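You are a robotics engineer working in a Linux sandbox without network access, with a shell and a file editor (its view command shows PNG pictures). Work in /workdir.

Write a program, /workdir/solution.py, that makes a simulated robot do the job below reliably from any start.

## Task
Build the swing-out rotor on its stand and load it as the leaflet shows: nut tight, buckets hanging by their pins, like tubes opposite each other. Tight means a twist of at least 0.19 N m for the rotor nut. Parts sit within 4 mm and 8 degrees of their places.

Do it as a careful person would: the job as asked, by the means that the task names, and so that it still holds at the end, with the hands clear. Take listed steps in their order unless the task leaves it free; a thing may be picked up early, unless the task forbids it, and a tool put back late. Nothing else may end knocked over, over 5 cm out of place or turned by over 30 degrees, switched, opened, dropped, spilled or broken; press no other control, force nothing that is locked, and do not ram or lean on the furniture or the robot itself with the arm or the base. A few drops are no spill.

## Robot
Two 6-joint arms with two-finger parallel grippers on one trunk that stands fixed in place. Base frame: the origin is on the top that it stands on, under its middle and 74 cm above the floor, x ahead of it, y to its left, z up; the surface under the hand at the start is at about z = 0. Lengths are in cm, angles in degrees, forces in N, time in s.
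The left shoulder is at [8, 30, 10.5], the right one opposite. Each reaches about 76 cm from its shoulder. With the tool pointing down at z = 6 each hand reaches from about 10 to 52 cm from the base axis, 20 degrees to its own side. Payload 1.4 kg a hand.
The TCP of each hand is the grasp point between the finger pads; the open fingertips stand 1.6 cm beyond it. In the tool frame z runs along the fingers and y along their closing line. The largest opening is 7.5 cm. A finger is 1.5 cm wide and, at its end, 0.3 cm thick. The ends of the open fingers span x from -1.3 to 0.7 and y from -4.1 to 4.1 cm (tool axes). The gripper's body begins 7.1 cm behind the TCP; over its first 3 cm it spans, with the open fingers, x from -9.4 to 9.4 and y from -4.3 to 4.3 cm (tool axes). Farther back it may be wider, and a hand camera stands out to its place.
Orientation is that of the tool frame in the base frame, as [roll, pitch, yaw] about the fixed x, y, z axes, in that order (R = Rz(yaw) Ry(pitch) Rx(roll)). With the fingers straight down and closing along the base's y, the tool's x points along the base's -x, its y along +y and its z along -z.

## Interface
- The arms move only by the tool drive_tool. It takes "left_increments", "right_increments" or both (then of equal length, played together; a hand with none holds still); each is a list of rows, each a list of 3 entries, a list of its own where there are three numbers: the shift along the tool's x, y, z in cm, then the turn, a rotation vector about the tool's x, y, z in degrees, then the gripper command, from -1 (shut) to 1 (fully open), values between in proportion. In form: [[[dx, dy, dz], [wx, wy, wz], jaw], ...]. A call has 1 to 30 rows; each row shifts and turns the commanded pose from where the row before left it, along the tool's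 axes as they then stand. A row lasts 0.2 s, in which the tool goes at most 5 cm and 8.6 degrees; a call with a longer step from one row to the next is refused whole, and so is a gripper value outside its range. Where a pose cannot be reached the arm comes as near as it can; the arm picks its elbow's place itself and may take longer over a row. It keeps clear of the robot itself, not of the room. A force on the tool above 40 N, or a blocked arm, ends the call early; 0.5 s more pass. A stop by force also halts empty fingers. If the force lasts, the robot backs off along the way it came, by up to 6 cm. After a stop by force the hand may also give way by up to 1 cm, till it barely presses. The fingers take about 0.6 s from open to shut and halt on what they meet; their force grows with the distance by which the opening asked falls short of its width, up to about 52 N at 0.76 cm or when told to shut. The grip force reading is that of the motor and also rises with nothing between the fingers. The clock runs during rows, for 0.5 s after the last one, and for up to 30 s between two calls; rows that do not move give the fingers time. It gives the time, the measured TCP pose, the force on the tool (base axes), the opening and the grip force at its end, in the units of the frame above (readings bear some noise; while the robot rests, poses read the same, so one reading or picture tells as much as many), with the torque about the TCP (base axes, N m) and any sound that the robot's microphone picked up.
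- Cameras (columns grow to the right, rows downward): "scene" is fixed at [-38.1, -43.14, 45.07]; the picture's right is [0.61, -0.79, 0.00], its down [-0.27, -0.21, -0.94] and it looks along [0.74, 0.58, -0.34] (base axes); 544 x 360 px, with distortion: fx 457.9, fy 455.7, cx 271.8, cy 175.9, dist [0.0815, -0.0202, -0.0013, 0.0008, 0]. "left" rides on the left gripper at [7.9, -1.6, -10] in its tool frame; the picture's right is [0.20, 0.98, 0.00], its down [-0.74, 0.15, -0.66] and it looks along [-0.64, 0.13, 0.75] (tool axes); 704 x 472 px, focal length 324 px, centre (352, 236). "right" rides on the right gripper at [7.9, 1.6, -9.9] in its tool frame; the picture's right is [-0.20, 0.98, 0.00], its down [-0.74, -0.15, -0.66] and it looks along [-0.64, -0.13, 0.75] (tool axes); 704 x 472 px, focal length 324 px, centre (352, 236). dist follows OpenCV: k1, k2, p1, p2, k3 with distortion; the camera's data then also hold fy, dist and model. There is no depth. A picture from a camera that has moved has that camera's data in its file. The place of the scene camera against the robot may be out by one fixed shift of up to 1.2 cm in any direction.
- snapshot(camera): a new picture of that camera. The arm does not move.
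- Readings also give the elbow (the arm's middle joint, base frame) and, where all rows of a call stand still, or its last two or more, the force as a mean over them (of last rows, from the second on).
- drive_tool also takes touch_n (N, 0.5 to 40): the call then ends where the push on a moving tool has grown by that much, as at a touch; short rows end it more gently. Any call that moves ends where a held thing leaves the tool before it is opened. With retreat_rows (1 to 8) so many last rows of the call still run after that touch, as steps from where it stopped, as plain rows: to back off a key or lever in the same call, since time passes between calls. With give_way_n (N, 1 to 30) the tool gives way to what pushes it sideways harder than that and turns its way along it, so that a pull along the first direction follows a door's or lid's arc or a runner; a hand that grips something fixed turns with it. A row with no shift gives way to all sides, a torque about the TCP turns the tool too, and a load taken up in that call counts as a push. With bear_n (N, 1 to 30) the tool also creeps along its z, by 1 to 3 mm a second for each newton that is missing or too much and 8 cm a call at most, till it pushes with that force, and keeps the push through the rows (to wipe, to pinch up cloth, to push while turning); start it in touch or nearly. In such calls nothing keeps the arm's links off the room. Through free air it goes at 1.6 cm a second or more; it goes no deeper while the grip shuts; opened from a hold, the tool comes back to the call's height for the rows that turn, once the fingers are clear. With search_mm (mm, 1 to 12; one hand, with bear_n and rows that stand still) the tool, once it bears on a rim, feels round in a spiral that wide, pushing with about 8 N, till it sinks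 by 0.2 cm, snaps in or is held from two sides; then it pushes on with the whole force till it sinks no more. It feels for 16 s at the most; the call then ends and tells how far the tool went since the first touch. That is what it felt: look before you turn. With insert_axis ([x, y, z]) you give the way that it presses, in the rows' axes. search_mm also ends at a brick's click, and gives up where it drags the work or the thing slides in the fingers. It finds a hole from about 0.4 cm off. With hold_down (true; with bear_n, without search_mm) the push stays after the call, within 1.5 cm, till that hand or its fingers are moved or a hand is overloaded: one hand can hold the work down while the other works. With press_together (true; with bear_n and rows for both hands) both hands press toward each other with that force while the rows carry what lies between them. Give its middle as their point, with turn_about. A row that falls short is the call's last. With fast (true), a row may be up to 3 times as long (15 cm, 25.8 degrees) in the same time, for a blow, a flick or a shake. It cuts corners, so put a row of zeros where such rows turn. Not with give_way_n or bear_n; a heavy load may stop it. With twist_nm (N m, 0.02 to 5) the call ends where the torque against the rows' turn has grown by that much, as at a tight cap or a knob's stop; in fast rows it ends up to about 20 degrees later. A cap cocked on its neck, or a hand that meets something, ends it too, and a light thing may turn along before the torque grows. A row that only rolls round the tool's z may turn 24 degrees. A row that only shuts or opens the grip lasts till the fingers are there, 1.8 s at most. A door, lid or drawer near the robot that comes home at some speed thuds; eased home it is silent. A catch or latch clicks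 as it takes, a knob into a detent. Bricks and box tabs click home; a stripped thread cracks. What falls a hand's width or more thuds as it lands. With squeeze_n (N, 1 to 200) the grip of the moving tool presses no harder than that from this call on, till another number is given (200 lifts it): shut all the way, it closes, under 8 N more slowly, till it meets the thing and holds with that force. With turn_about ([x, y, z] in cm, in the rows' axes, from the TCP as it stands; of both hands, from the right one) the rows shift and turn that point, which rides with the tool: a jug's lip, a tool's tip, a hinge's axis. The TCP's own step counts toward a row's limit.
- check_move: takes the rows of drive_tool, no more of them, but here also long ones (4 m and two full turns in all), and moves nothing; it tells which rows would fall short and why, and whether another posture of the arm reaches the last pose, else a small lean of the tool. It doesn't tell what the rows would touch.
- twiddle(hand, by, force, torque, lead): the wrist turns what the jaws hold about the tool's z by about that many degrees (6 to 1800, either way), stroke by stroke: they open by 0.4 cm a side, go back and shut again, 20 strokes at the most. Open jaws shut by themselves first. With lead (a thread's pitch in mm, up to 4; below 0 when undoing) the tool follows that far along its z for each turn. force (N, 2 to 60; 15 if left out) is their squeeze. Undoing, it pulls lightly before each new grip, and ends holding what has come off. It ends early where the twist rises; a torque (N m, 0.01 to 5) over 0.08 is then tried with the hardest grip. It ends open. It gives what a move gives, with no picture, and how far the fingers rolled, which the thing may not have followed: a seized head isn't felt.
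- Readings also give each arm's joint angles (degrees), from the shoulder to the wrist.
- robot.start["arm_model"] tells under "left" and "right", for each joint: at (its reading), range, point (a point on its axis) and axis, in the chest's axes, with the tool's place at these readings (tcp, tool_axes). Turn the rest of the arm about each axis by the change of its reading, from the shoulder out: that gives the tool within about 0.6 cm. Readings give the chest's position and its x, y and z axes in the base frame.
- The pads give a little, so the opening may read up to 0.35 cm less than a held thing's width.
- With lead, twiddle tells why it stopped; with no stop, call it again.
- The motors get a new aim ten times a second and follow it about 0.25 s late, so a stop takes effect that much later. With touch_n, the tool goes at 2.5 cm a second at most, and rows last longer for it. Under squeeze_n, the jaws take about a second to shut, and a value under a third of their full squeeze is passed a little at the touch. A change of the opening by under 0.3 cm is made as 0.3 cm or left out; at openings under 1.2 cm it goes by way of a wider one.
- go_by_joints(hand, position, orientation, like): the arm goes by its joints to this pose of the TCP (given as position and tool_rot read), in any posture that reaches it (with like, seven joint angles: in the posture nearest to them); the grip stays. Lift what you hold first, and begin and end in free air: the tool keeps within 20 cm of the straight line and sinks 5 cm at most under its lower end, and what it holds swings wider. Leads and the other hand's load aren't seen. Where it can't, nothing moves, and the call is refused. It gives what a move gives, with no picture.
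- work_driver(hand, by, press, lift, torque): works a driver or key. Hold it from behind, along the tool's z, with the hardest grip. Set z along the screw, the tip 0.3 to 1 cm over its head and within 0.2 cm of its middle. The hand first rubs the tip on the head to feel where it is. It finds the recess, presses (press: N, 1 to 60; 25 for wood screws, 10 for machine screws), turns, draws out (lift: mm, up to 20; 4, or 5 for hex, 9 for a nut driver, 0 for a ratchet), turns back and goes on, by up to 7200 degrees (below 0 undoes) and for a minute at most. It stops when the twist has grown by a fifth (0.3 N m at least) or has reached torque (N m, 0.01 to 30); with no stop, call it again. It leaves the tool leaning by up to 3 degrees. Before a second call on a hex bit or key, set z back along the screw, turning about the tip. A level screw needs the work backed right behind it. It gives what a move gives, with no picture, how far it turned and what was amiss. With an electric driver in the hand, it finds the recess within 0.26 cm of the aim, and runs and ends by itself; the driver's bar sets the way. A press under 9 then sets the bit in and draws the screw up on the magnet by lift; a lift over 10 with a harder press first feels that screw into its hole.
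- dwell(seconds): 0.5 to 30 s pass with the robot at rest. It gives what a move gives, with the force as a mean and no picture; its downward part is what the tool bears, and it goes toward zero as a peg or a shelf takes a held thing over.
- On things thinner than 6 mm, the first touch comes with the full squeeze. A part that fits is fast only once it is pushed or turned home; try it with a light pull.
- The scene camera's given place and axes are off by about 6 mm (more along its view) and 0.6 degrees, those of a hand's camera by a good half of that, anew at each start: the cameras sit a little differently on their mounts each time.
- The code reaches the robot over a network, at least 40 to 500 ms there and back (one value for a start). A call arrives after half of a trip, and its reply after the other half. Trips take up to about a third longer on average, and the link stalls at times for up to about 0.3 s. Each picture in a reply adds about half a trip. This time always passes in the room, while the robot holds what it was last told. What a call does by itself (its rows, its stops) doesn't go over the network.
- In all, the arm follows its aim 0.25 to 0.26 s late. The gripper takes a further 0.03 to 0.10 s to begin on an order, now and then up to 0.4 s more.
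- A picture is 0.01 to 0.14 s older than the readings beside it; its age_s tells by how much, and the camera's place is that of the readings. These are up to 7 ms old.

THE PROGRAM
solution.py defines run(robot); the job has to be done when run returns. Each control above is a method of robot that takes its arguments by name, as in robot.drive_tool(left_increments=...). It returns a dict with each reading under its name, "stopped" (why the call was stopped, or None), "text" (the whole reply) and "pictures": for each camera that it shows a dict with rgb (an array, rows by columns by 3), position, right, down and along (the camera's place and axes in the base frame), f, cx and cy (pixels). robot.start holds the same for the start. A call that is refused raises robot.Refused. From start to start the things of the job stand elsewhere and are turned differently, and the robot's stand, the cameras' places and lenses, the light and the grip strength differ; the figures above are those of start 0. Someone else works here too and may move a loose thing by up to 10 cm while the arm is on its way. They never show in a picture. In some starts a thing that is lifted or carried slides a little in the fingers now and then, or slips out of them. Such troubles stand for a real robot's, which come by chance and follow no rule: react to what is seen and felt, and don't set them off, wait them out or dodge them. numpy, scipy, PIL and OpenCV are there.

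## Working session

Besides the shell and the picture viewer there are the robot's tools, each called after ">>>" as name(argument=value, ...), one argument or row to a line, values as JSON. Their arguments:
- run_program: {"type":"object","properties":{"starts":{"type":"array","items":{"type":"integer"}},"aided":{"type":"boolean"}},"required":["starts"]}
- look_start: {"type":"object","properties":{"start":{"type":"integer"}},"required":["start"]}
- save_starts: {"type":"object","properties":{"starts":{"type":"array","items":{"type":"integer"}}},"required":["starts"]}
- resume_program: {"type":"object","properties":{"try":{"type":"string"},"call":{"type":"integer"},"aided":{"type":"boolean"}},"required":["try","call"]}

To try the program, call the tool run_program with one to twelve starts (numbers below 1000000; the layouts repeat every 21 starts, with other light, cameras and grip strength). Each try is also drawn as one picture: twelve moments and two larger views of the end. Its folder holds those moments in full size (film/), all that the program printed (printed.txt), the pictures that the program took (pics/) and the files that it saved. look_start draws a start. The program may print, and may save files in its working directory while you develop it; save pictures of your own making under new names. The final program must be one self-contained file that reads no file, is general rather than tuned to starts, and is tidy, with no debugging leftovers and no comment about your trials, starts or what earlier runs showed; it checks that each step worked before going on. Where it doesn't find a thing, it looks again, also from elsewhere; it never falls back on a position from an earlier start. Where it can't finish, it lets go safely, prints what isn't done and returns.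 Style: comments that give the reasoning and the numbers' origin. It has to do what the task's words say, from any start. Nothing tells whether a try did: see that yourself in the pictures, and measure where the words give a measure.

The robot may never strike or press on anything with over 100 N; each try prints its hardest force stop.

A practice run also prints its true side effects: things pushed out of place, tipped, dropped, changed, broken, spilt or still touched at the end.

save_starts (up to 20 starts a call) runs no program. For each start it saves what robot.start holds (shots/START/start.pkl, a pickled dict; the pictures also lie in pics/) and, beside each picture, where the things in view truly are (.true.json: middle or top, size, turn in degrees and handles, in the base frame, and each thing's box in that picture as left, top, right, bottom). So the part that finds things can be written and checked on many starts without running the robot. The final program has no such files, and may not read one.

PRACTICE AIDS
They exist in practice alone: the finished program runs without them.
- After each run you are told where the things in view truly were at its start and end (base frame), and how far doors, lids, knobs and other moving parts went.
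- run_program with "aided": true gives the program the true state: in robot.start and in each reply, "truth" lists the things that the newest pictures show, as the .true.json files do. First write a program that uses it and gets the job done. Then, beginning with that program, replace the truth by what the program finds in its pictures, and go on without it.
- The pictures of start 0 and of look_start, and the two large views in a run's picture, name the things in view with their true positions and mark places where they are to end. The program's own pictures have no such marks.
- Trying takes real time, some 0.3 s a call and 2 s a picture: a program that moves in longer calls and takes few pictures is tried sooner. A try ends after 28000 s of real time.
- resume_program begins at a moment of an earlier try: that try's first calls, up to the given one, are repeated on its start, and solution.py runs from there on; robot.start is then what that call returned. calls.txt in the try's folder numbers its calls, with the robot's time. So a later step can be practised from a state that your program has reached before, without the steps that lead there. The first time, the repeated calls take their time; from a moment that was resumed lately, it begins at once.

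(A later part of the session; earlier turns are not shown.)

```bash
cd /workdir && cat src/f_map.py
```

```text
# ---------------------------------------------------------------------------- the map

# A fit counts if half of its edges are found and its chi-square against the map is not too high.
LEAST_QUALITY, MOST_SURPRISE = 0.5, 22


def spread(shift, turn):
    """A covariance from standard deviations of the shift and the turn (each one or three)."""
    return np.diag(np.r_[np.broadcast_to(shift, 3), np.broadcast_to(turn, 3)] ** 2.0)


class Hand:
    """Where a hand truly is, given what its motors read."""

    # Standard deviations of the errors: the six joints' zeros, the sag of three joints at 30 cm
    # of overhang, the arm's foot, the tool, and a rest that holds only near the last picture.
    ERRORS = np.r_[0.6, 0.6, 0.6, 2.4, 2.0, 2.4, [0.35] * 3, 2.0, 2.0, 1.0, 0.4, 0.9, 0.3,
                   [0.15] * 3, [0.5] * 3, [0.08] * 3, [0.2] * 3]

    def __init__(self, start, side):
        self.side, self.linkage = side, Linkage(start, side)
        self.read = self.anchor = self.home = self.pose_in(start)
        self.eye = Eye(start["pictures"][side], self.read)
        self.errors = np.zeros(len(self.ERRORS))
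        self.slot = self.rest = None  # where its errors are in the map's filter

    def pose_in(self, reply):
        axes = Rotation.from_euler("xyz", reply[self.side + "_tool_rot"], degrees=True)
        return pose(reply[self.side + "_position"], axes.as_matrix())

    def nearness(self, reads):
        """From 1 at the posture of the last picture to 0 far from it."""
        apart = (norm(reads[..., :3, 3] - self.anchor[:3, 3])
                 + 0.3 * norm(rotvec(reads @ inv(self.anchor))))
        return np.exp(-apart / 25)

    def effects(self, reads):
        """For each reading, the step about the TCP that each of the errors makes."""
        _, points, axes = self.linkage.solve(reads)
        tcp = reads[:, None, :3, 3]
        joints = np.concatenate([np.radians(np.cross(axes, tcp - points)), axes], 2)
        overhang = (np.cross(axes[:, 1:4], tcp - points[:, 1:4]) @ EZ)[..., None] / 30
        joints = np.concatenate([joints, joints[:, 1:4] * overhang], 1).transpose(0, 2, 1)
        return np.concatenate([joints, lever(tcp[:, 0] - self.linkage.base), in_axes(reads),
                               self.nearness(reads)[:, None, None] * np.eye(6)], 2)

    def true(self, read=None):
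        read = self.read if read is None else read
        return nudged(read, self.effects(read[None])[0] @ self.errors, read[:3, 3])

    def to_read(self, tools, rounds=3):
        """What the motors will read when the tool truly has these poses."""
        reads = tools
        for _ in range(rounds):
            steps = self.effects(reads) @ self.errors
            reads = pose(tools[:, :3, 3] - steps[:, :3], rot(-steps[:, 3:]) @ tools[:, :3, :3])
        return reads


class Thing:
    """A part in the map. Its pose is given in its parent: a hand, another thing, or the room."""

    def __init__(self, shape, local, slot):
        self.shape, self.local, self.slot, self.parent = shape, local, slot, None
        self.turn_known = shape.period == 0 or shape in (ROTOR, LEAFLET)
        self.merit = 0.0  # rises with each picture that shows it, falls with each that should
        self.homes = []  # where it stood before it was taken, if it did stand
        self.seat = None  # where it was put
        self.checked = False  # whether it was seen to sit there
        self.failed = []  # the hands and tool poses with which it gave trouble

    @property
    def frame(self):
        if self.parent is None:
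            return self.local
        return (self.parent.true() if isinstance(self.parent, Hand) else self.parent.frame) @ self.local

    @property
    def place(self):
        return self.frame[:3, 3]

    @property
    def landmark(self):
        return carry(self.frame, self.shape.landmark)

    def distance(self, spots):
        """How far sideways these spots are from its lower part."""
        points = spots * (1, 1, 0) + (self.place[2] + 0.8) * EZ
        return self.shape.distance(carry(inv(self.frame), points))

    @property
    def bearers(self):
        """The things that it rests on, from the nearest down."""
        return [self.parent, *self.parent.bearers] if isinstance(self.parent, Thing) else []


def resting(shape, frame, shift, height=0.02):
    """The covariance of a part that stands or lies free, given its doubt sideways and in height."""
    lean = 5 * height
    if shape in TUBES and not lies(frame):  # it leans in its rack
        height, lean = height + 0.06, 1.5
    to_own = lever(-1 * lies(frame) * shape.middle) @ in_axes(frame).T
    return to_own @ spread((shift, shift, height), (lean, lean, min(12 * shift, 20))) @ to_own.T


def play_of(shape):
    """How a part can shift and turn in its seat."""
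    if shape is BUCKET:  # it swings about its pins, and slides a little along them
        return (lever(-PIN_HEIGHT * EZ) @ spread((0.04, 0.08, 0.03), (0.3, 2.0, 1.0))
                @ lever(-PIN_HEIGHT * EZ).T)
    return spread((0.06, 0.06, 0.03), {ROTOR: (0.15, 0.15, 2.0), NUT: 0.3}.get(shape, 0.8))


class Map:
    """One Kalman filter over the hands' errors and the things' poses (each in its own axes)."""

    def __init__(self, hands):
        self.hands, self.things = hands, []
        self.table = None  # from -1 to 1 for each spot, whether the bare table was seen there
        self.wall = None  # a pose on the table's far edge, with its y into the wall
        self.cover = np.zeros((0, 0))
        self.random = np.random.default_rng(0)
        for hand in hands:
            hand.slot, hand.errors = self.allot(np.diag(hand.ERRORS ** 2)), 0 * hand.ERRORS
            hand.rest = slice(hand.slot.stop - 6, hand.slot.stop)
        for hand in hands:  # at the start pose they turn the tool, but hardly shift the TCP
            rows = np.zeros((6, len(self.cover)))
            rows[:, hand.slot] = hand.effects(hand.home[None])[0]
            self.update(rows, np.diag([1, 1, 1, 0, 0, 0]) / 0.35 ** 2, np.zeros(6))

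    def allot(self, covariance):
        slot = slice(len(self.cover), len(self.cover) + len(covariance))
        self.cover = np.pad(self.cover, (0, len(covariance)))
        self.cover[slot, slot] = covariance
        return slot

    def add(self, shape, frame, covariance):
        self.things.append(Thing(shape, frame, self.allot(covariance)))
        return self.things[-1]

    def of(self, *shapes):
        return [thing for thing in self.things if thing.shape in shapes]

    def put(self, thing, parent, local, covariance):
        """Gives a thing a new pose, and forgets what was known of the old one."""
        thing.parent, thing.local = parent, local
        self.cover[thing.slot] = self.cover[:, thing.slot] = 0
        self.cover[thing.slot, thing.slot] = covariance

    def loosen(self, thing, covariance):
        self.cover[thing.slot, thing.slot] += covariance

    def rows(self, node, pivot):
        """The step about the pivot that each unknown makes a hand or a thing take."""
        rows = np.zeros((6, len(self.cover)))
        while isinstance(node, Thing):
            frame = node.frame
            rows[:, node.slot] = lever(pivot - frame[:3, 3]) @ in_axes(frame)
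            node = node.parent
        if node:
            rows[:, node.slot] = lever(pivot - node.true()[:3, 3]) @ node.effects(node.read[None])[0]
        return rows

    def update(self, rows, info, pull):
        gain = self.cover @ rows.T @ inv(np.eye(6) + info @ rows @ self.cover @ rows.T)
        change = gain @ pull
        self.cover -= gain @ info @ rows @ self.cover
        self.cover = (self.cover + self.cover.T) / 2
        for hand in self.hands:
            hand.errors = hand.errors + change[hand.slot]
        for thing in self.things:
            step = change[thing.slot]
            thing.local = thing.local @ pose(step[:3], rot(step[3:]))

    def begin(self, picture):
        """Takes the hand to a picture's posture, where its passing error is partly a new one."""
        hand = picture.hand
        hand.read = picture.read
        kept = min(hand.nearness(hand.read), 0.97)
        hand.errors[-6:] *= kept
        self.cover[hand.rest] *= kept
        self.cover[:, hand.rest] *= kept
        self.cover[hand.rest, hand.rest] += (1 - kept ** 2) * np.diag(hand.ERRORS[-6:] ** 2)
        hand.anchor = hand.read
        picture.camera = hand.true() @ hand.eye.mount
        picture.mask_hand()
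        picture.expose()

    def in_front(self, picture, thing):
        """The shapes and poses of the things that may hide part of this one."""
        def cone(shape, frame):
            way = carry(frame, shape.middle) - picture.camera[:3, 3]
            size = math.hypot(shape.radius + 1, shape.height / 2)
            return unit(way), math.asin(min(size / norm(way), 1))

        way, width = cone(thing.shape, thing.frame)
        others = [(other.shape, other.frame) for other in self.things if other is not thing]
        if thing.shape in TUBES and not thing.parent and not lies(thing.frame):
            others.append((RACK, thing.frame))  # it hides the tip, even before it is in the map
        return [other for other in others for other_way, other_width in [cone(*other)]
                if math.acos(np.clip(way @ other_way, -1, 1)) < width + other_width]

    def try_fit(self, picture, things, doubt, restarts=0):
        """The best fit of things as one body, about the first one's landmark.

        It is softened by its systematic errors; for several things, by their play as well.
        """
        shape, frame, pivot = things[0].shape, things[0].frame, things[0].landmark
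        way = pivot - picture.camera[:3, 3]
        # Outlines look up to 0.15 pixels too wide or narrow, and sizes are known to 0.3 per cent.
        size = 1.3 if shape in TUBES else shape.radius + shape.height / 3
        scale = 0.003 + 0.15 * norm(way) / picture.focal / size
        bias = spread(0.006 + 0.0005 * norm(way), 25 * scale) * (30 if shape is LEAFLET else 1)
        bias[:3, :3] += np.outer(way, way) * scale ** 2
        bias += spread(0.05, 0.25) * (len(things) > 1)
        parts = [(thing.shape, thing.frame, self.in_front(picture, thing), thing.turn_known)
                 for thing in things]
        fit = start = None
        for attempt in range(restarts + 1):
            new = picture.fit(parts, pivot, doubt + bias, start)
            if new and (new.share > 0.25 or new.count > 50) and (not fit or new.merit > fit.merit):
                fit = new
            # Later restarts go on from the best fit, along the ways that it fixes least.
            if fit and attempt >= restarts / 2:
                scatter = inv(inv(doubt + bias) + fit.info / 600)
                start = self.random.multivariate_normal(fit.step, (scatter + scatter.T) / 2)
            elif restarts:
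                start = self.random.multivariate_normal(np.zeros(6), doubt)
        if fit is None:
            return None
        soften = inv(np.eye(6) + fit.info @ bias)
        return fit._replace(info=soften @ fit.info, pull=soften @ fit.pull)

    def measure(self, picture, things, slot=None, slacks=(), thorough=False):
        """Looks for things where the map has them: True, False, or None if they are out of view.

        The unknowns of the slot may have jumped since the last picture, by the first of the slacks
        or by more of them together. That is believed where it explains the picture clearly better.
        """
        def good(fit):
            return fit and fit.quality > LEAST_QUALITY and fit.surprise < MOST_SURPRISE

        hand, pivot = picture.hand, things[0].landmark
        rows = self.rows(things[0], pivot) - self.rows(hand, pivot)
        doubt = rows @ self.cover @ rows.T
        fit, jump = self.try_fit(picture, things, doubt), None
        for slack in itertools.accumulate(slacks):
            if thorough or (fit and not (good(fit) and fit.quality > 0.72)):
                loose = self.try_fit(picture, things, doubt + rows[:, slot] @ slack @ rows[:, slot].T,
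                                     24 * thorough)
                if good(loose) and not (good(fit) and loose.merit < fit.merit + 0.08):
                    fit, jump = loose, slack
        if not good(fit):
            return False if fit and fit.share > 0.5 else None
        if jump is not None:
            self.cover[slot, slot] += jump
        if jump is not None or len(things) == 1:  # else they are measured one by one anyway
            self.update(rows, fit.info, fit.pull)
            picture.camera = hand.true() @ hand.eye.mount
        return True

    def turn(self, picture, thing):
        """Finds the turn of the stand's shaft or of a bucket's pins afresh, from near by."""
        near = norm(thing.place - picture.camera[:3, 3]) < (24 if thing.turn_known else 33)
        covered = thing.seat or any(rotor.parent is thing for rotor in self.of(ROTOR))
        if thing.shape not in (STAND, BUCKET) or covered or not near or lies(thing.frame):
            return
        turn = picture.find_turn(thing.shape, thing.frame, self.in_front(picture, thing))
        if turn is None or (thing.turn_known and abs(wrap(turn, thing.shape.period)) < 4):
            return
        twist = upright((0, 0, 0), wrap(turn, thing.shape.period))
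        change = np.eye(len(self.cover))
        change[thing.slot, thing.slot] = in_axes(twist).T
        self.cover = change @ self.cover @ change.T
        self.loosen(thing, spread(0, (0, 0, 3)))
        thing.local, thing.turn_known = thing.local @ twist, True
        for child in self.things:
            if child.parent is thing:
                child.local = inv(twist) @ child.local
        self.measure(picture, [thing])

    def in_view(self, picture, farthest):
        """The things ahead of the camera, those that look largest first."""
        found = []
        for thing in self.things:
            distance = norm(thing.landmark - picture.camera[:3, 3])
            rim = picture.focal * thing.shape.radius / distance
            off_centre = abs(picture.project(thing.landmark) - picture.centre)
            if thing.shape.colour and distance < farthest and all(off_centre < picture.size / 2 + rim):
                found.append((-rim * (thing.shape is not LEAFLET), len(found), thing))
        return [thing for *_, thing in sorted(found)]

    def candidates(self, picture, shape):
        """Poses at which a part's colour shows as it would if the part rested there."""
        eye, spots = picture.camera[:3, 3], TABLE_GRID + shape.level * EZ
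        spots = spots[norm(TABLE_GRID - eye) < 30 + 9 * shape.radius + 3 * shape.height]
        spots = spots[(abs(picture.project(spots + shape.landmark - shape.middle) - picture.centre)
                       < picture.size / 2).all(1)]
        core = ring(2.9, 1.2, 6) if shape is ROTOR else shape.inside[::len(shape.inside) // 5]
        core = (core - shape.middle) * (len(shape.axes) == 1)
        tint = pick_pixels(picture.colour(shape), picture.project(spots[:, None] + core), beyond=0)
        spots = spots[(tint > 0.5).mean(1) > (0.8 if shape is ROTOR else 0.4)]
        if shape is ROTOR or len(shape.axes) > 1:  # costly to try in all turns: skip wide areas
            around = picture.project(spots[:, None] + ring(max(9.2, shape.height / 2), 0, 12))
            spots = spots[(pick_pixels(picture.colour(shape), around) > 0.5).mean(1) < 0.4]
        spots = spots[~self.taken(shape, spots)]
        if not len(spots):
            return
        axes = shape.axes[:, None]
        ahead = heading(np.arange(0, 90, 6.0))[:, None] if shape is ROTOR else spots - eye
        side = unit(np.cross(axes, ahead))
        frames = pose(spots - shape.height / 2 * axes,
                      np.stack(np.broadcast_arrays(np.cross(side, axes), side, axes), -1))
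        frames = frames.reshape(-1, 4, 4)
        middles = carry(frames, [shape.middle])[:, 0]
        matches = np.nan_to_num(picture.colour_match(shape, frames))
        for _ in range(shape.count + 5):
            best = matches.argmax()
            if matches[best] < 0.4:
                return
            close = norm(middles - middles[best]) < max(2, shape.radius)
            shift = pose(middles[close & (matches > matches[best] - 0.04)].mean(0) - middles[best])
            matches[close] = 0
            yield shift @ frames[best]
            if lies(frames[best]):  # the colour hardly tells head from foot
                yield shift @ frames[best - len(frames) // 2]

    def discover(self, picture, shape, fallen=False):
        """Adds the parts of one kind that stand in view, or lie there, and are not in the map."""
        def fit_at(frame, restarts):
            pivot = carry(frame, shape.landmark)
            rows, own = self.rows(picture.hand, pivot), lever(pivot - frame[:3, 3]) @ in_axes(frame)
            doubt = rows @ self.cover @ rows.T + own @ resting(shape, frame, 0.6) @ own.T
            fit = self.try_fit(picture, [Thing(shape, frame, None)], doubt, restarts)
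            good = fit and fit.share > 0.5 and fit.surprise < MOST_SURPRISE
            return good and fit.quality > LEAST_QUALITY + 0.1 * lies(frame) and fit, pivot

        def free(frame, merit):
            along = carry(frame, np.outer((0.2, 1, 1.8), shape.middle))
            return not self.taken(shape, along, merit).any()

        hits, found = [], []
        for look in [shape, shape.fallen] if fallen and shape.fallen else [shape]:
            for frame in self.candidates(picture, look):
                fit, pivot = fit_at(frame, 4 * lies(frame))
                fitted = nudged(frame, fit.step, pivot) if fit else frame
                match = picture.colour_match(look, fitted[None])[0]
                if fit and fit.quality + match > 1.25:
                    hits.append((fit.merit, fit.quality * match, frame, fitted))
        for _, merit, frame, fitted in sorted(hits, key=lambda hit: -hit[0]):
            if not free(fitted, merit):
                continue
            fit, pivot = fit_at(frame, 8)  # anew, as each find tells a little about the camera too
            if fit and free(nudged(frame, fit.step, pivot), merit):
                found.append(self.add(shape, frame, resting(shape, frame, 5)))
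                found[-1].merit = merit
                self.update(self.rows(found[-1], pivot) - self.rows(picture.hand, pivot),
                            fit.info, fit.pull)
                picture.camera = picture.hand.true() @ picture.hand.eye.mount
        return found

    def taken(self, shape, spots, merit=1.0):
        """Whether the map has a like part over these spots, or another that is surer."""
        taken = np.zeros(len(spots), bool)
        for thing in self.things:
            sure = thing.merit >= merit or thing.shape.name in (shape.name, LEAFLET.name)
            if sure and thing.parent is None:
                taken |= thing.distance(spots) < 0.7 + 0.4 * min(shape.radius, 6)
        return taken

    def find_again(self, picture, stand):
        """Shifts the stand, with all on it, to where the picture shows it, if it does."""
        things = self.things
        self.things = [thing for thing in things if stand not in (thing, *thing.bearers)]
        found, self.things = self.discover(picture, STAND), things
        if found:
            frame = upright(found[0].place, yaw_of(stand.frame))
            self.put(stand, None, frame, resting(STAND, frame, 0.4, 0.1))

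    @staticmethod
    def from_above(pictures, shape):
        """For each spot of the table, from -1 to 1, how often it has the shape's colour."""
        votes, voters = np.zeros((2, len(TABLE_GRID)))
        for picture in pictures:
            tint = pick_pixels(picture.colour(shape), picture.project(TABLE_GRID),
                               cv2.INTER_NEAREST, beyond=math.nan)
            votes += np.nan_to_num(2 * tint - 1)
            voters += np.isfinite(tint)
            picture.shelve()
        return np.float32(votes / (voters + 0.2)).reshape(len(TABLE_X), -1)

    def find_leaflet(self, pictures):
        """Finds the leaflet: seen from above it is paper-coloured, and hides the table from all."""
        def mean(image, area):
            return cv2.filter2D(image, -1, np.float32(area / area.sum())).ravel()

        paper = self.from_above(pictures, LEAFLET)
        hidden = np.clip(-2.5 * self.from_above(pictures, TABLE) - 1.3, -1, 1)
        around = np.moveaxis(np.mgrid[-27:27.1:0.5, -27:27.1:0.5], 0, -1)
        yaws, merits = np.arange(-150, -29, 2.0), []
        for yaw in yaws:
            x, y = np.moveaxis(around @ rot(yaw * EZ)[:2, :2], -1, 0)
            under = (abs(x) < 21) & (y > -9.65) & (y < 0)
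            rim = (abs(x) < 24) & (y > -12) & (y < -5) & ~under
            # It stands beyond the work and faces the robot, unlike the edges of shadows and table.
            legible = (abs(norm(TABLE_GRID) - 70) < 18) & (unit(TABLE_GRID) @ heading(yaw + 90) > 0.68)
            merits.append(legible * (mean(hidden, under & (y < -7)) + mean(paper, under)
                                     - mean(hidden + paper, rim)))
        yaw, spot = np.unravel_index(np.argmax(merits), np.shape(merits))
        if np.max(merits) > 1:  # of 4 at best
            self.add(LEAFLET, upright(TABLE_GRID[spot], yaws[yaw]),
                     spread((1.5, 0.7, 0.1), (0.5, 0.2, 2)))

    def find_wall(self):
        """The table ends at a wall behind the leaflet, where the view from above changes colour."""
        bins, best = np.arange(0, 36, 0.5), 0.0
        for leaflet, yaw in itertools.product(self.of(LEAFLET), range(-14, 15)):
            frame = upright(leaflet.place, yaw_of(leaflet.frame) + yaw)
            along, back, _ = carry(inv(frame), TABLE_GRID).T
            beside = abs(along) > LEAFLET.radius
            strips = np.histogram(back[beside], bins, weights=self.table.ravel()[beside])[0]
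            steps = np.convolve(strips, np.repeat((-1, 1), 4), "valid")
            if steps.max() > best:
                best, self.wall = steps.max(), frame @ pose(bins[steps.argmax() + 4] * EY)
```

```bash
cd /workdir && cat src/g_arm.py src/h_plan.py
```

```text
# ---------------------------------------------------------------------------- moving an arm

class Arm(Hand):
    """Drives one arm through true poses."""

    # A swing that dies away leaves each joint in the middle of its band of friction.
    SHAKE = np.repeat((2.0, -1.5, 1.1, -0.8, 0.5, -0.25, 0.0), 2)
    SHAKE_AXES = unit(np.array(list(itertools.product((1, 2, 3), range(-3, 4), range(-3, 4))), float))
    DROP = 1.2  # the last stretch of every approach leads down, so that friction acts alike

    def __init__(self, robot, side):
        super().__init__(robot.start, side)
        self.robot = robot
        self.aim = self.read  # the commanded pose, which the rows' increments add to
        self.lag = np.zeros(6)  # by how much the aim must lead, coming down; in outward_axes()
        self.opening, self.squeeze = OPEN, 200
        self.gap = robot.start[side + "_finger_gap"]
        self.load = None
        self.parked = False

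    def take_in(self, reply):
        self.reply = reply
        self.read, self.gap = self.pose_in(reply), reply[self.side + "_finger_gap"]
        self.twist = reply[self.side + "_ft_torque"][2]  # about the vertical

    def begin(self):
        """The commanded pose is not told, so this sets it: a little over the present one."""
        start, aim = self.robot.start, raised(self.read, 2.0)
        try:
            self.take_in(self.robot.go_by_joints(hand=self.side, position=aim[:3, 3].tolist(),
                                                 orientation=start[self.side + "_tool_rot"],
                                                 like=start[self.side + "_joint angles"]))
            self.aim = self.read if self.reply["stopped"] else aim
        except self.robot.Refused:
            pass  # then it is within a centimetre of the reading, which arrive() makes up for

    def rows(self, aims):
        steps = inv(np.array([self.aim, *aims[:-1]])) @ np.array(aims)
        jaw = float(2 * self.opening / OPEN - 1)
        return {self.side + "_increments": [[step[:3, 3].tolist(), rotvec(step).tolist(), jaw]
                                            for step in steps]}

    def reaches(self, tool):
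        """Asks the robot, which keeps a margin of its own from its body."""
        return "fall short" not in self.robot.check_move(**self.rows(self.aims_for([tool])))["text"]

    def play(self, aims):
        """Commands one pose a row. Returns why the robot stopped early, if it did."""
        self.parked = False
        for first in range(0, len(aims), 30):
            part = aims[first:first + 30]
            try:
                self.take_in(self.robot.drive_tool(**self.rows(part), squeeze_n=self.squeeze))
            except self.robot.Refused as refusal:
                return str(refusal)
            self.aim = part[-1]
            if self.reply["stopped"] or "out of reach" in self.reply["text"]:
                self.aim = self.read
                return self.reply["stopped"] or "out of reach"
        return None

    def outward_axes(self, tools):
        """Turns a step in axes that swing with the arm (x outward, z up) into the base's axes."""
        bearings = bearing_of(tools[..., :3, 3] - self.linkage.base)
        return in_axes(rot(np.multiply.outer(bearings, EZ)))

    def aims_for(self, tools):
        reads = self.to_read(np.array(tools))
        steps = self.outward_axes(reads) @ self.lag
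        return pose(reads[:, :3, 3] + steps[:, :3], rot(steps[:, 3:]) @ reads[:, :3, :3])

    def run(self, aims):
        """Plays aims, with further rows between those too far apart, and comes to rest."""
        aims = [self.aim, *aims]
        stopped = self.play([*(aim for pair in zip(aims, aims[1:]) for aim in between(*pair, 4, 8)),
                             aims[-1]])
        if self.load and not self.holds():
            raise Trouble(f"the {self.load.shape.name} has slipped out of the fingers")
        if stopped:
            raise Trouble(f"the {self.side} arm was stopped: {stopped}")

    def holds(self):
        """Whether the load is still between the fingers, if only by a narrower part of it."""
        return self.gap > 0.55 * GRIPS[self.load.shape].width

    def follow(self, tools, opening=None):
        self.opening = self.opening if opening is None else opening
        self.run(self.aims_for(tools))
        if norm(self.true()[:3, 3] - tools[-1][:3, 3]) > 2.5:
            self.aim = self.read
            raise Trouble(f"the {self.side} arm fell short")
        # Over hundreds of calls the sum of the increments drifts from the robot's own by some
        # millimetres. In free air the reading is unbiased, so the sum is drawn toward it.
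        tcp = self.aim[:3, 3]
        self.aim = nudged(self.aim, 0.2 * step_between(self.aim, self.read, tcp), tcp)

    def rise(self, height):
        """Moves straight up; slowly at first, while a part may still be in its hole."""
        self.run(raised(self.aim, np.r_[np.arange(0.3, height, 0.9), height]))

    def sink(self, depth):
        self.run(raised(self.aim, np.linspace(0, -depth, int(abs(depth) / 0.4) + 3)[1:]))

    def set_opening(self, opening):
        self.opening = min(opening, OPEN)
        self.run([self.aim])

    def shut(self, squeeze):
        self.squeeze, self.opening = squeeze, 0.0
        self.run([self.aim] * 2)

    def shake(self, aim, pivot, amounts):
        """Aims that swing about the pivot, round the axis that stirs all joints best."""
        joints = lever(pivot - aim[:3, 3]) @ self.effects(aim[None])[0, :, :6]
        swing = self.linkage.solve(aim[None])[2][0, 1]  # the shoulder's axis
        axes = self.SHAKE_AXES @ np.array([swing, np.cross(swing, EZ), EZ])
        stir = abs(np.linalg.pinv(joints, 1e-3)[:, 3:] @ axes.T).min(0)
        axis = axes[stir.argmax()] * min(0.8 / stir.max(), 1.8)
        return [about(pivot, amount * axis) @ aim for amount in amounts]

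    def arrive(self, goal, pivot, within, tries=4):
        """Comes down to a pose until the pivot, which rides with the tool, is that near its place."""
        miss = step_between(self.true(), goal, pivot)
        for attempt in range(tries):
            aim = self.aims_for([goal])[0]
            top = raised(aim, self.DROP)
            above = raised(self.aim, max(top[2, 3] - self.aim[2, 3], 0))
            # A small miss is mended without the swing, which scatters by half a millimetre itself.
            rough = norm(miss[:2]) > 0.22 or norm(miss[3:]) > 1.3
            swing = self.shake(top, pivot + self.DROP * EZ, self.SHAKE) if rough else []
            self.run([above, top, *swing, *raised(aim, self.DROP * np.array([0.7, 0.4, 0.2, 0.07, 0]))])
            miss = step_between(self.true(), goal, pivot)
            self.lag += self.outward_axes(goal).T @ lever(goal[:3, 3] - pivot) @ miss
            if norm(self.lag[:3]) > 2.0 or norm(self.lag[3:]) > 5:  # more than friction does
                self.lag = np.zeros(6)
                raise Trouble(f"the {self.side} hand is held back")
            if norm(miss[:3] * (1, 1, 0.4)) < within and norm(miss[3:]) < 0.6 + 6 * within:
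                return
# ---------------------------------------------------------------------------- planning

# Balls that fill a finger, as (x, distance outward from the pad, z, radius), and the hand behind.
FINGER_BALLS = np.array([(x, out, z, radius) for xs, out, z, radius in (
    ((-0.5, 0.35), 0.1, 1.2, 0.3), ((-1.2, -0.4, 0.35), 0.15, 0.3, 0.42),
    ((-2.0, -0.9, 0.2), 0.25, -1.0, 0.6), ((-3.1, -1.6, 0.0), 0.5, -2.5, 0.85),
    ((-5.2, -2.8, -0.3), 0.85, -4.2, 1.2), ((-7.5, -4.2, -0.7), 1.3, -6.1, 1.55)) for x in xs])
BODY_BALLS = np.array([(x, y, -9.0, 2.4) for x in (-7.2, -4.4, -1.6) for y in (-2.4, 2.4)]
                      + [(-4.4, 0, -13, 3.5), (-4.4, 0, -17, 3.8), (-8, 0, -17, 3.5), (3, 0, -12, 2)])
PAD = np.array([-0.1, 0, 0.9])  # the point of the pads that is set on a part's axis
ARM_FOOT = Shape("foot", 2, 5.6, 14.5).drum(5.6, 0, 14.5)
MAST = Shape("mast", 1, 10.0, 70.0).drum(5.2, 0, 10).box((-10, -3, 0), (1.5, 3, 70))
MAST_PLACE = (-2, 0, 0)  # the robot's camera mast, between the arms
YAWS, PITCHES = np.arange(0, 360, 10.0), np.arange(-12, 73, 6.0)
# A lying part is taken with its head ahead of the hand or behind it. Where there is little room,
# also by its foot, or at an angle so that the closing fingers swivel it into line.
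BEHIND, BY_FOOT, SWIVEL = np.array(np.meshgrid((0, 1), (0, 1), (0, 30, -30))).reshape(3, -1, 1)
LYING_PITCHES = np.arange(-42, 49, 6.0)
PARKED = (55, 21, 22, 0, 18)
SLACK = 1.5  # by this much the fingers open wider than a part


def mirrored(arm, posture):
    """A posture of the left arm, as Planner.posture() gives it, for either arm."""
    return np.array(posture, float) * (1 if arm.side == "left" else (-1, 1, 1, -1, 1))


def opening_for(shape, frame):
    return GRIPS[shape].width + SLACK * (2 if lies(frame) else 1)


def grips_on(shape, frame):
    """Tool poses that hold a part by its head, for each of YAWS (from its own) and PITCHES.

    If it lies: for each way to take it, and each of LYING_PITCHES.
    """
    axis, floor = frame[:3, 2], GRIPS[shape].floor
    if lies(frame):
        axes = hand_axes(bearing_of(axis) + 180 * BEHIND + SWIVEL, LYING_PITCHES)
        floor = np.where(BY_FOOT, 1.8, floor)
    else:
        axes = hand_axes(yaw_of(frame) + YAWS[:, None], PITCHES)
    dip = (axis @ axes @ (PAD - FINGER_OUTLINE[1:4]).T).max(-1)
    return pose(frame[:3, 3] + np.multiply.outer(floor + dip, axis) - axes @ PAD, axes)


def over_turns(merits, period):
    """For each of YAWS, the best merit among the turns that leave a part looking the same."""
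    return np.max([np.roll(merits, k, 0) for k in range(0, len(YAWS), int(period // 10) or 1)], 0)


def load_balls(thing):
    """Balls that fill a held part, in the tool frame."""
    shape = thing.shape
    if shape is ROTOR:
        middles, radius = np.r_[ring(7, 0.6, 8), ring(4.2, 0.6, 8), ring(1.5, 0.6, 4)], 1.2
    else:
        radius = shape.radius + 0.5 * (shape is BUCKET)
        lowest = min(0.8 * radius, shape.height / 2)
        middles = np.outer(np.arange(lowest, shape.height, radius), EZ)
    return np.c_[carry(thing.local, middles), np.full(len(middles), radius)]


class Planner:
    """Judges poses by reach and by room, and finds ways between them."""

    def __init__(self):
        self.world = None
        self.random = np.random.default_rng(0)

    def balls(self, arm, tools, gap, load=None):
        """Middles and radii of the balls that fill the arm: hand and load first, then links."""
        fingers = [(FINGER_BALLS + (0, gap / 2, 0, 0)) * (1, side, 1, 1) for side in (1, -1)]
        camera = [*arm.eye.mount[:3, 3] - 0.5 * arm.eye.mount[:3, 2], 2.3]
        own = np.vstack([*fingers, BODY_BALLS, camera, *([load_balls(load)] if load else [])])
        joints = arm.linkage.solve(tools)[1]
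        links = [joints[:, k] + share * (joints[:, k + 1] - joints[:, k])
                 for k in (1, 2) for share in (0.4, 0.6, 0.8, 1.0)]
        return (np.concatenate([carry(tools, own[:, :3]), np.stack(links, 1)], 1),
                np.r_[own[:, 3], [4.2] * len(links)])

    def room(self, arm, tools, gap, load=None, skip=()):
        """For each tool pose, the least distance of arm and load from everything else."""
        middles, radii = self.balls(arm, tools, gap, load)
        hand = np.arange(len(radii)) < len(radii) - 8
        apart = np.minimum(middles[..., 2] - radii, 4.0)
        apart[:, :2 * len(FINGER_BALLS)] += 1.0  # the fingers are meant to come near the table
        if self.world.wall is not None:
            apart = np.minimum(apart, -carry(inv(self.world.wall), middles)[..., 1] - radii - 1)
        other = next(each for each in self.world.hands if each is not arm)
        # Each solid with the balls that must clear it, and a margin. The leaflet's place is known
        # less well, and the robot refuses to come within some centimetres of its other arm.
        solids = [(thing.shape, thing.frame, True, 0.6 * (thing.shape is LEAFLET))
                  for thing in self.world.things if thing not in skip and thing is not arm.load]
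        solids += [(MAST, pose(MAST_PLACE), True, 0.0),
                   (ARM_FOOT, pose(other.linkage.base * (1, 1, 0)), True, 3.5),
                   (ARM_FOOT, pose(arm.linkage.base * (1, 1, 0)), hand, 0.0)]
        for shape, frame, which, margin in solids:
            reach = math.hypot(shape.radius, shape.height / 2) + radii + margin + 2
            near = which & (norm(middles - carry(frame, shape.middle)) < reach)
            if near.any():
                distance = shape.distance(carry(inv(frame), middles[near]))
                distance -= np.broadcast_to(radii, near.shape)[near] + margin
                apart[near] = np.minimum(apart[near], distance)
        # One arm moves at a time, while the other is parked.
        other_middles, other_radii = self.balls(other, self.parking(other)[None], 0.0)
        big = other_radii > 1.1
        for middle, radius in zip(other_middles[0, big], other_radii[big]):
            if norm(tools[:, :3, 3] - middle).min() < 35:
                apart = np.minimum(apart, norm(middles - middle) - radii - radius - 4)
        # The hand's camera stands out toward the arm's own links.
        camera = 2 * len(FINGER_BALLS) + len(BODY_BALLS)
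        own = norm(middles[:, ~hand] - middles[:, camera, None]).min(1) - 6.0
        own = np.minimum(own, ARM_FOOT.distance(middles[:, camera] - arm.linkage.base * (1, 1, 0)) - 3.3)
        return np.minimum(apart.min(1), own)

    def leeway(self, arm, tools):
        return arm.linkage.leeway(arm.to_read(tools, 1))[0]

    def merit(self, arm, tools, lift, gap, skip):
        """How good each pose is to work at and to leave upward; -inf where it will not do."""
        shape, tools = tools.shape[:-2], tools.reshape(-1, 4, 4)
        leeway = np.minimum(self.leeway(arm, tools), self.leeway(arm, raised(tools, lift)))
        level = abs(tools[:, 2, 1]) < 0.15  # ways are planned for a level closing line
        room = np.where(level & (leeway > 1.5), 4.0, -1.0)
        for height in (0, 1.2, *np.arange(3, lift, 2.5), lift):
            fit = room > 0.3
            if fit.any():
                room[fit] = np.minimum(room[fit], self.room(arm, raised(tools[fit], height), gap,
                                                            skip=skip))
        outward = unit((tools[:, :3, 3] - arm.linkage.base) * (1, 1, 0))
        askew = np.degrees(np.arccos(np.clip((np.cross(tools[:, :3, 1], EZ) * outward).sum(1), -1, 1)))
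        pitch = np.degrees(np.arccos(np.clip(-tools[:, 2, 2], -1, 1)))
        # A steep hand sees a seat best. One in line with a well bent arm moves most truly.
        merit = (2 * np.minimum(room, 1.6) - (pitch / 28) ** 2 - (askew / 70) ** 2
                 - np.maximum(6 - leeway, 0) ** 2 / 2)
        return np.where(room > 0.3, merit, -np.inf).reshape(shape)

    @staticmethod
    def posture(arm, tool):
        """Bearing, distance, height, yaw from the bearing and pitch: the terms of a way."""
        way = tool[:2, 3] - arm.linkage.base[:2]
        bearing, (yaw, pitch) = bearing_of(way), hand_angles(tool)
        return np.array([bearing, norm(way), tool[2, 3], wrap(yaw - bearing), pitch])

    @staticmethod
    def tools_at(arm, postures):
        bearing, out, height, yaw, pitch = np.array(postures, float).T
        places = arm.linkage.base * (1, 1, 0) + out[:, None] * heading(bearing)
        return pose(places + np.outer(height, EZ), hand_axes(bearing + yaw, pitch))

    def parking(self, arm):
        return self.tools_at(arm, [mirrored(arm, PARKED)])[0]

    @staticmethod
    def leg(start, end):
        """Postures from one to another, a row of at most 2.5 cm and 6 degrees apart."""
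        change = end - start
        length = norm(change[:3] * (math.radians(max(start[1], end[1])), 1, 1))
        turn = math.hypot(max(abs(change[0] + change[3]), abs(change[3])), change[4])
        count = int(max(length / 2.5, turn / 6)) + 1
        return start + np.outer(np.arange(1, count + 1) / count, change)

    def route(self, arm, goal, gap):
        """Tool poses that lead to the goal: straight if possible, else higher and farther in."""
        ends = np.array([arm.true(), goal])
        start, end = (self.posture(arm, tool) for tool in ends)
        end_room = self.room(arm, ends, gap, arm.load) - 0.15
        least_leeway = min(1.5, self.leeway(arm, ends).min() - 0.5)

        def free(legs):
            tools = self.tools_at(arm, np.vstack(legs))
            away = norm(tools[:, None, :3, 3] - ends[:, :3, 3])
            needed = np.minimum((end_room + 0.25 * away).min(1), 1.4)
            good = self.leeway(arm, tools) > least_leeway
            if good.any():
                good[good] = self.room(arm, tools[good], gap, arm.load) > needed[good]
            return [part.all() for part in np.split(good, np.cumsum([len(leg) for leg in legs])[:-1])]

        def grown(paths, count):
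            """These paths, and more that go on to a further stop in free air, mostly up and in."""
            stems = [paths[k] for k in self.random.integers(len(paths), size=count)]
            last = np.array([stem[-1] for stem in stems])
            rise, back, unwind, tip = self.random.random((4, count)) ** np.c_[[0.8, 2.5, 2, 2]]
            _, out, height, yaw, pitch = last.T
            tried = last + np.c_[0 * out, back * (20 - out), rise * np.maximum(4, 30 - height),
                                 -unwind * yaw, tip * (38 - pitch)]
            if len(paths) > 1 or count > 12:  # the easy ways have failed, so feel round nearer by
                tried += (last - tried) * self.random.random((count, 1)) ** 2
                scatter = np.outer(1 + 4 * self.random.random(count) ** 3, (5, 3, 0.5, 5, 5))
                tried += self.random.normal(0, scatter)
            fine = free([self.leg(*pair) for pair in zip(last, tried)])
            return paths + [[*stem, stop] for stem, stop, good in zip(stems, tried, fine) if good]

        def along(path):
            return np.vstack([self.leg(*pair) for pair in zip(path, path[1:])])

        outs, backs = [[start]], [[end]]
        for count in (12, 40, 80, 160, 160, None):
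            pairs = list(itertools.product(outs, backs))
            pairs = [pairs[k] for k in self.random.permutation(len(pairs))[:170]]
            fine = free([self.leg(out[-1], back[-1]) for out, back in pairs])
            ways = [along(out + back[::-1]) for out, back in itertools.compress(pairs, fine)]
            if ways:
                return [*self.tools_at(arm, min(ways, key=len))[:-1], goal]
            if count:
                outs, backs = grown(outs, count), grown(backs, count)
        raise NoWay(f"no free way for the {arm.side} arm")
```

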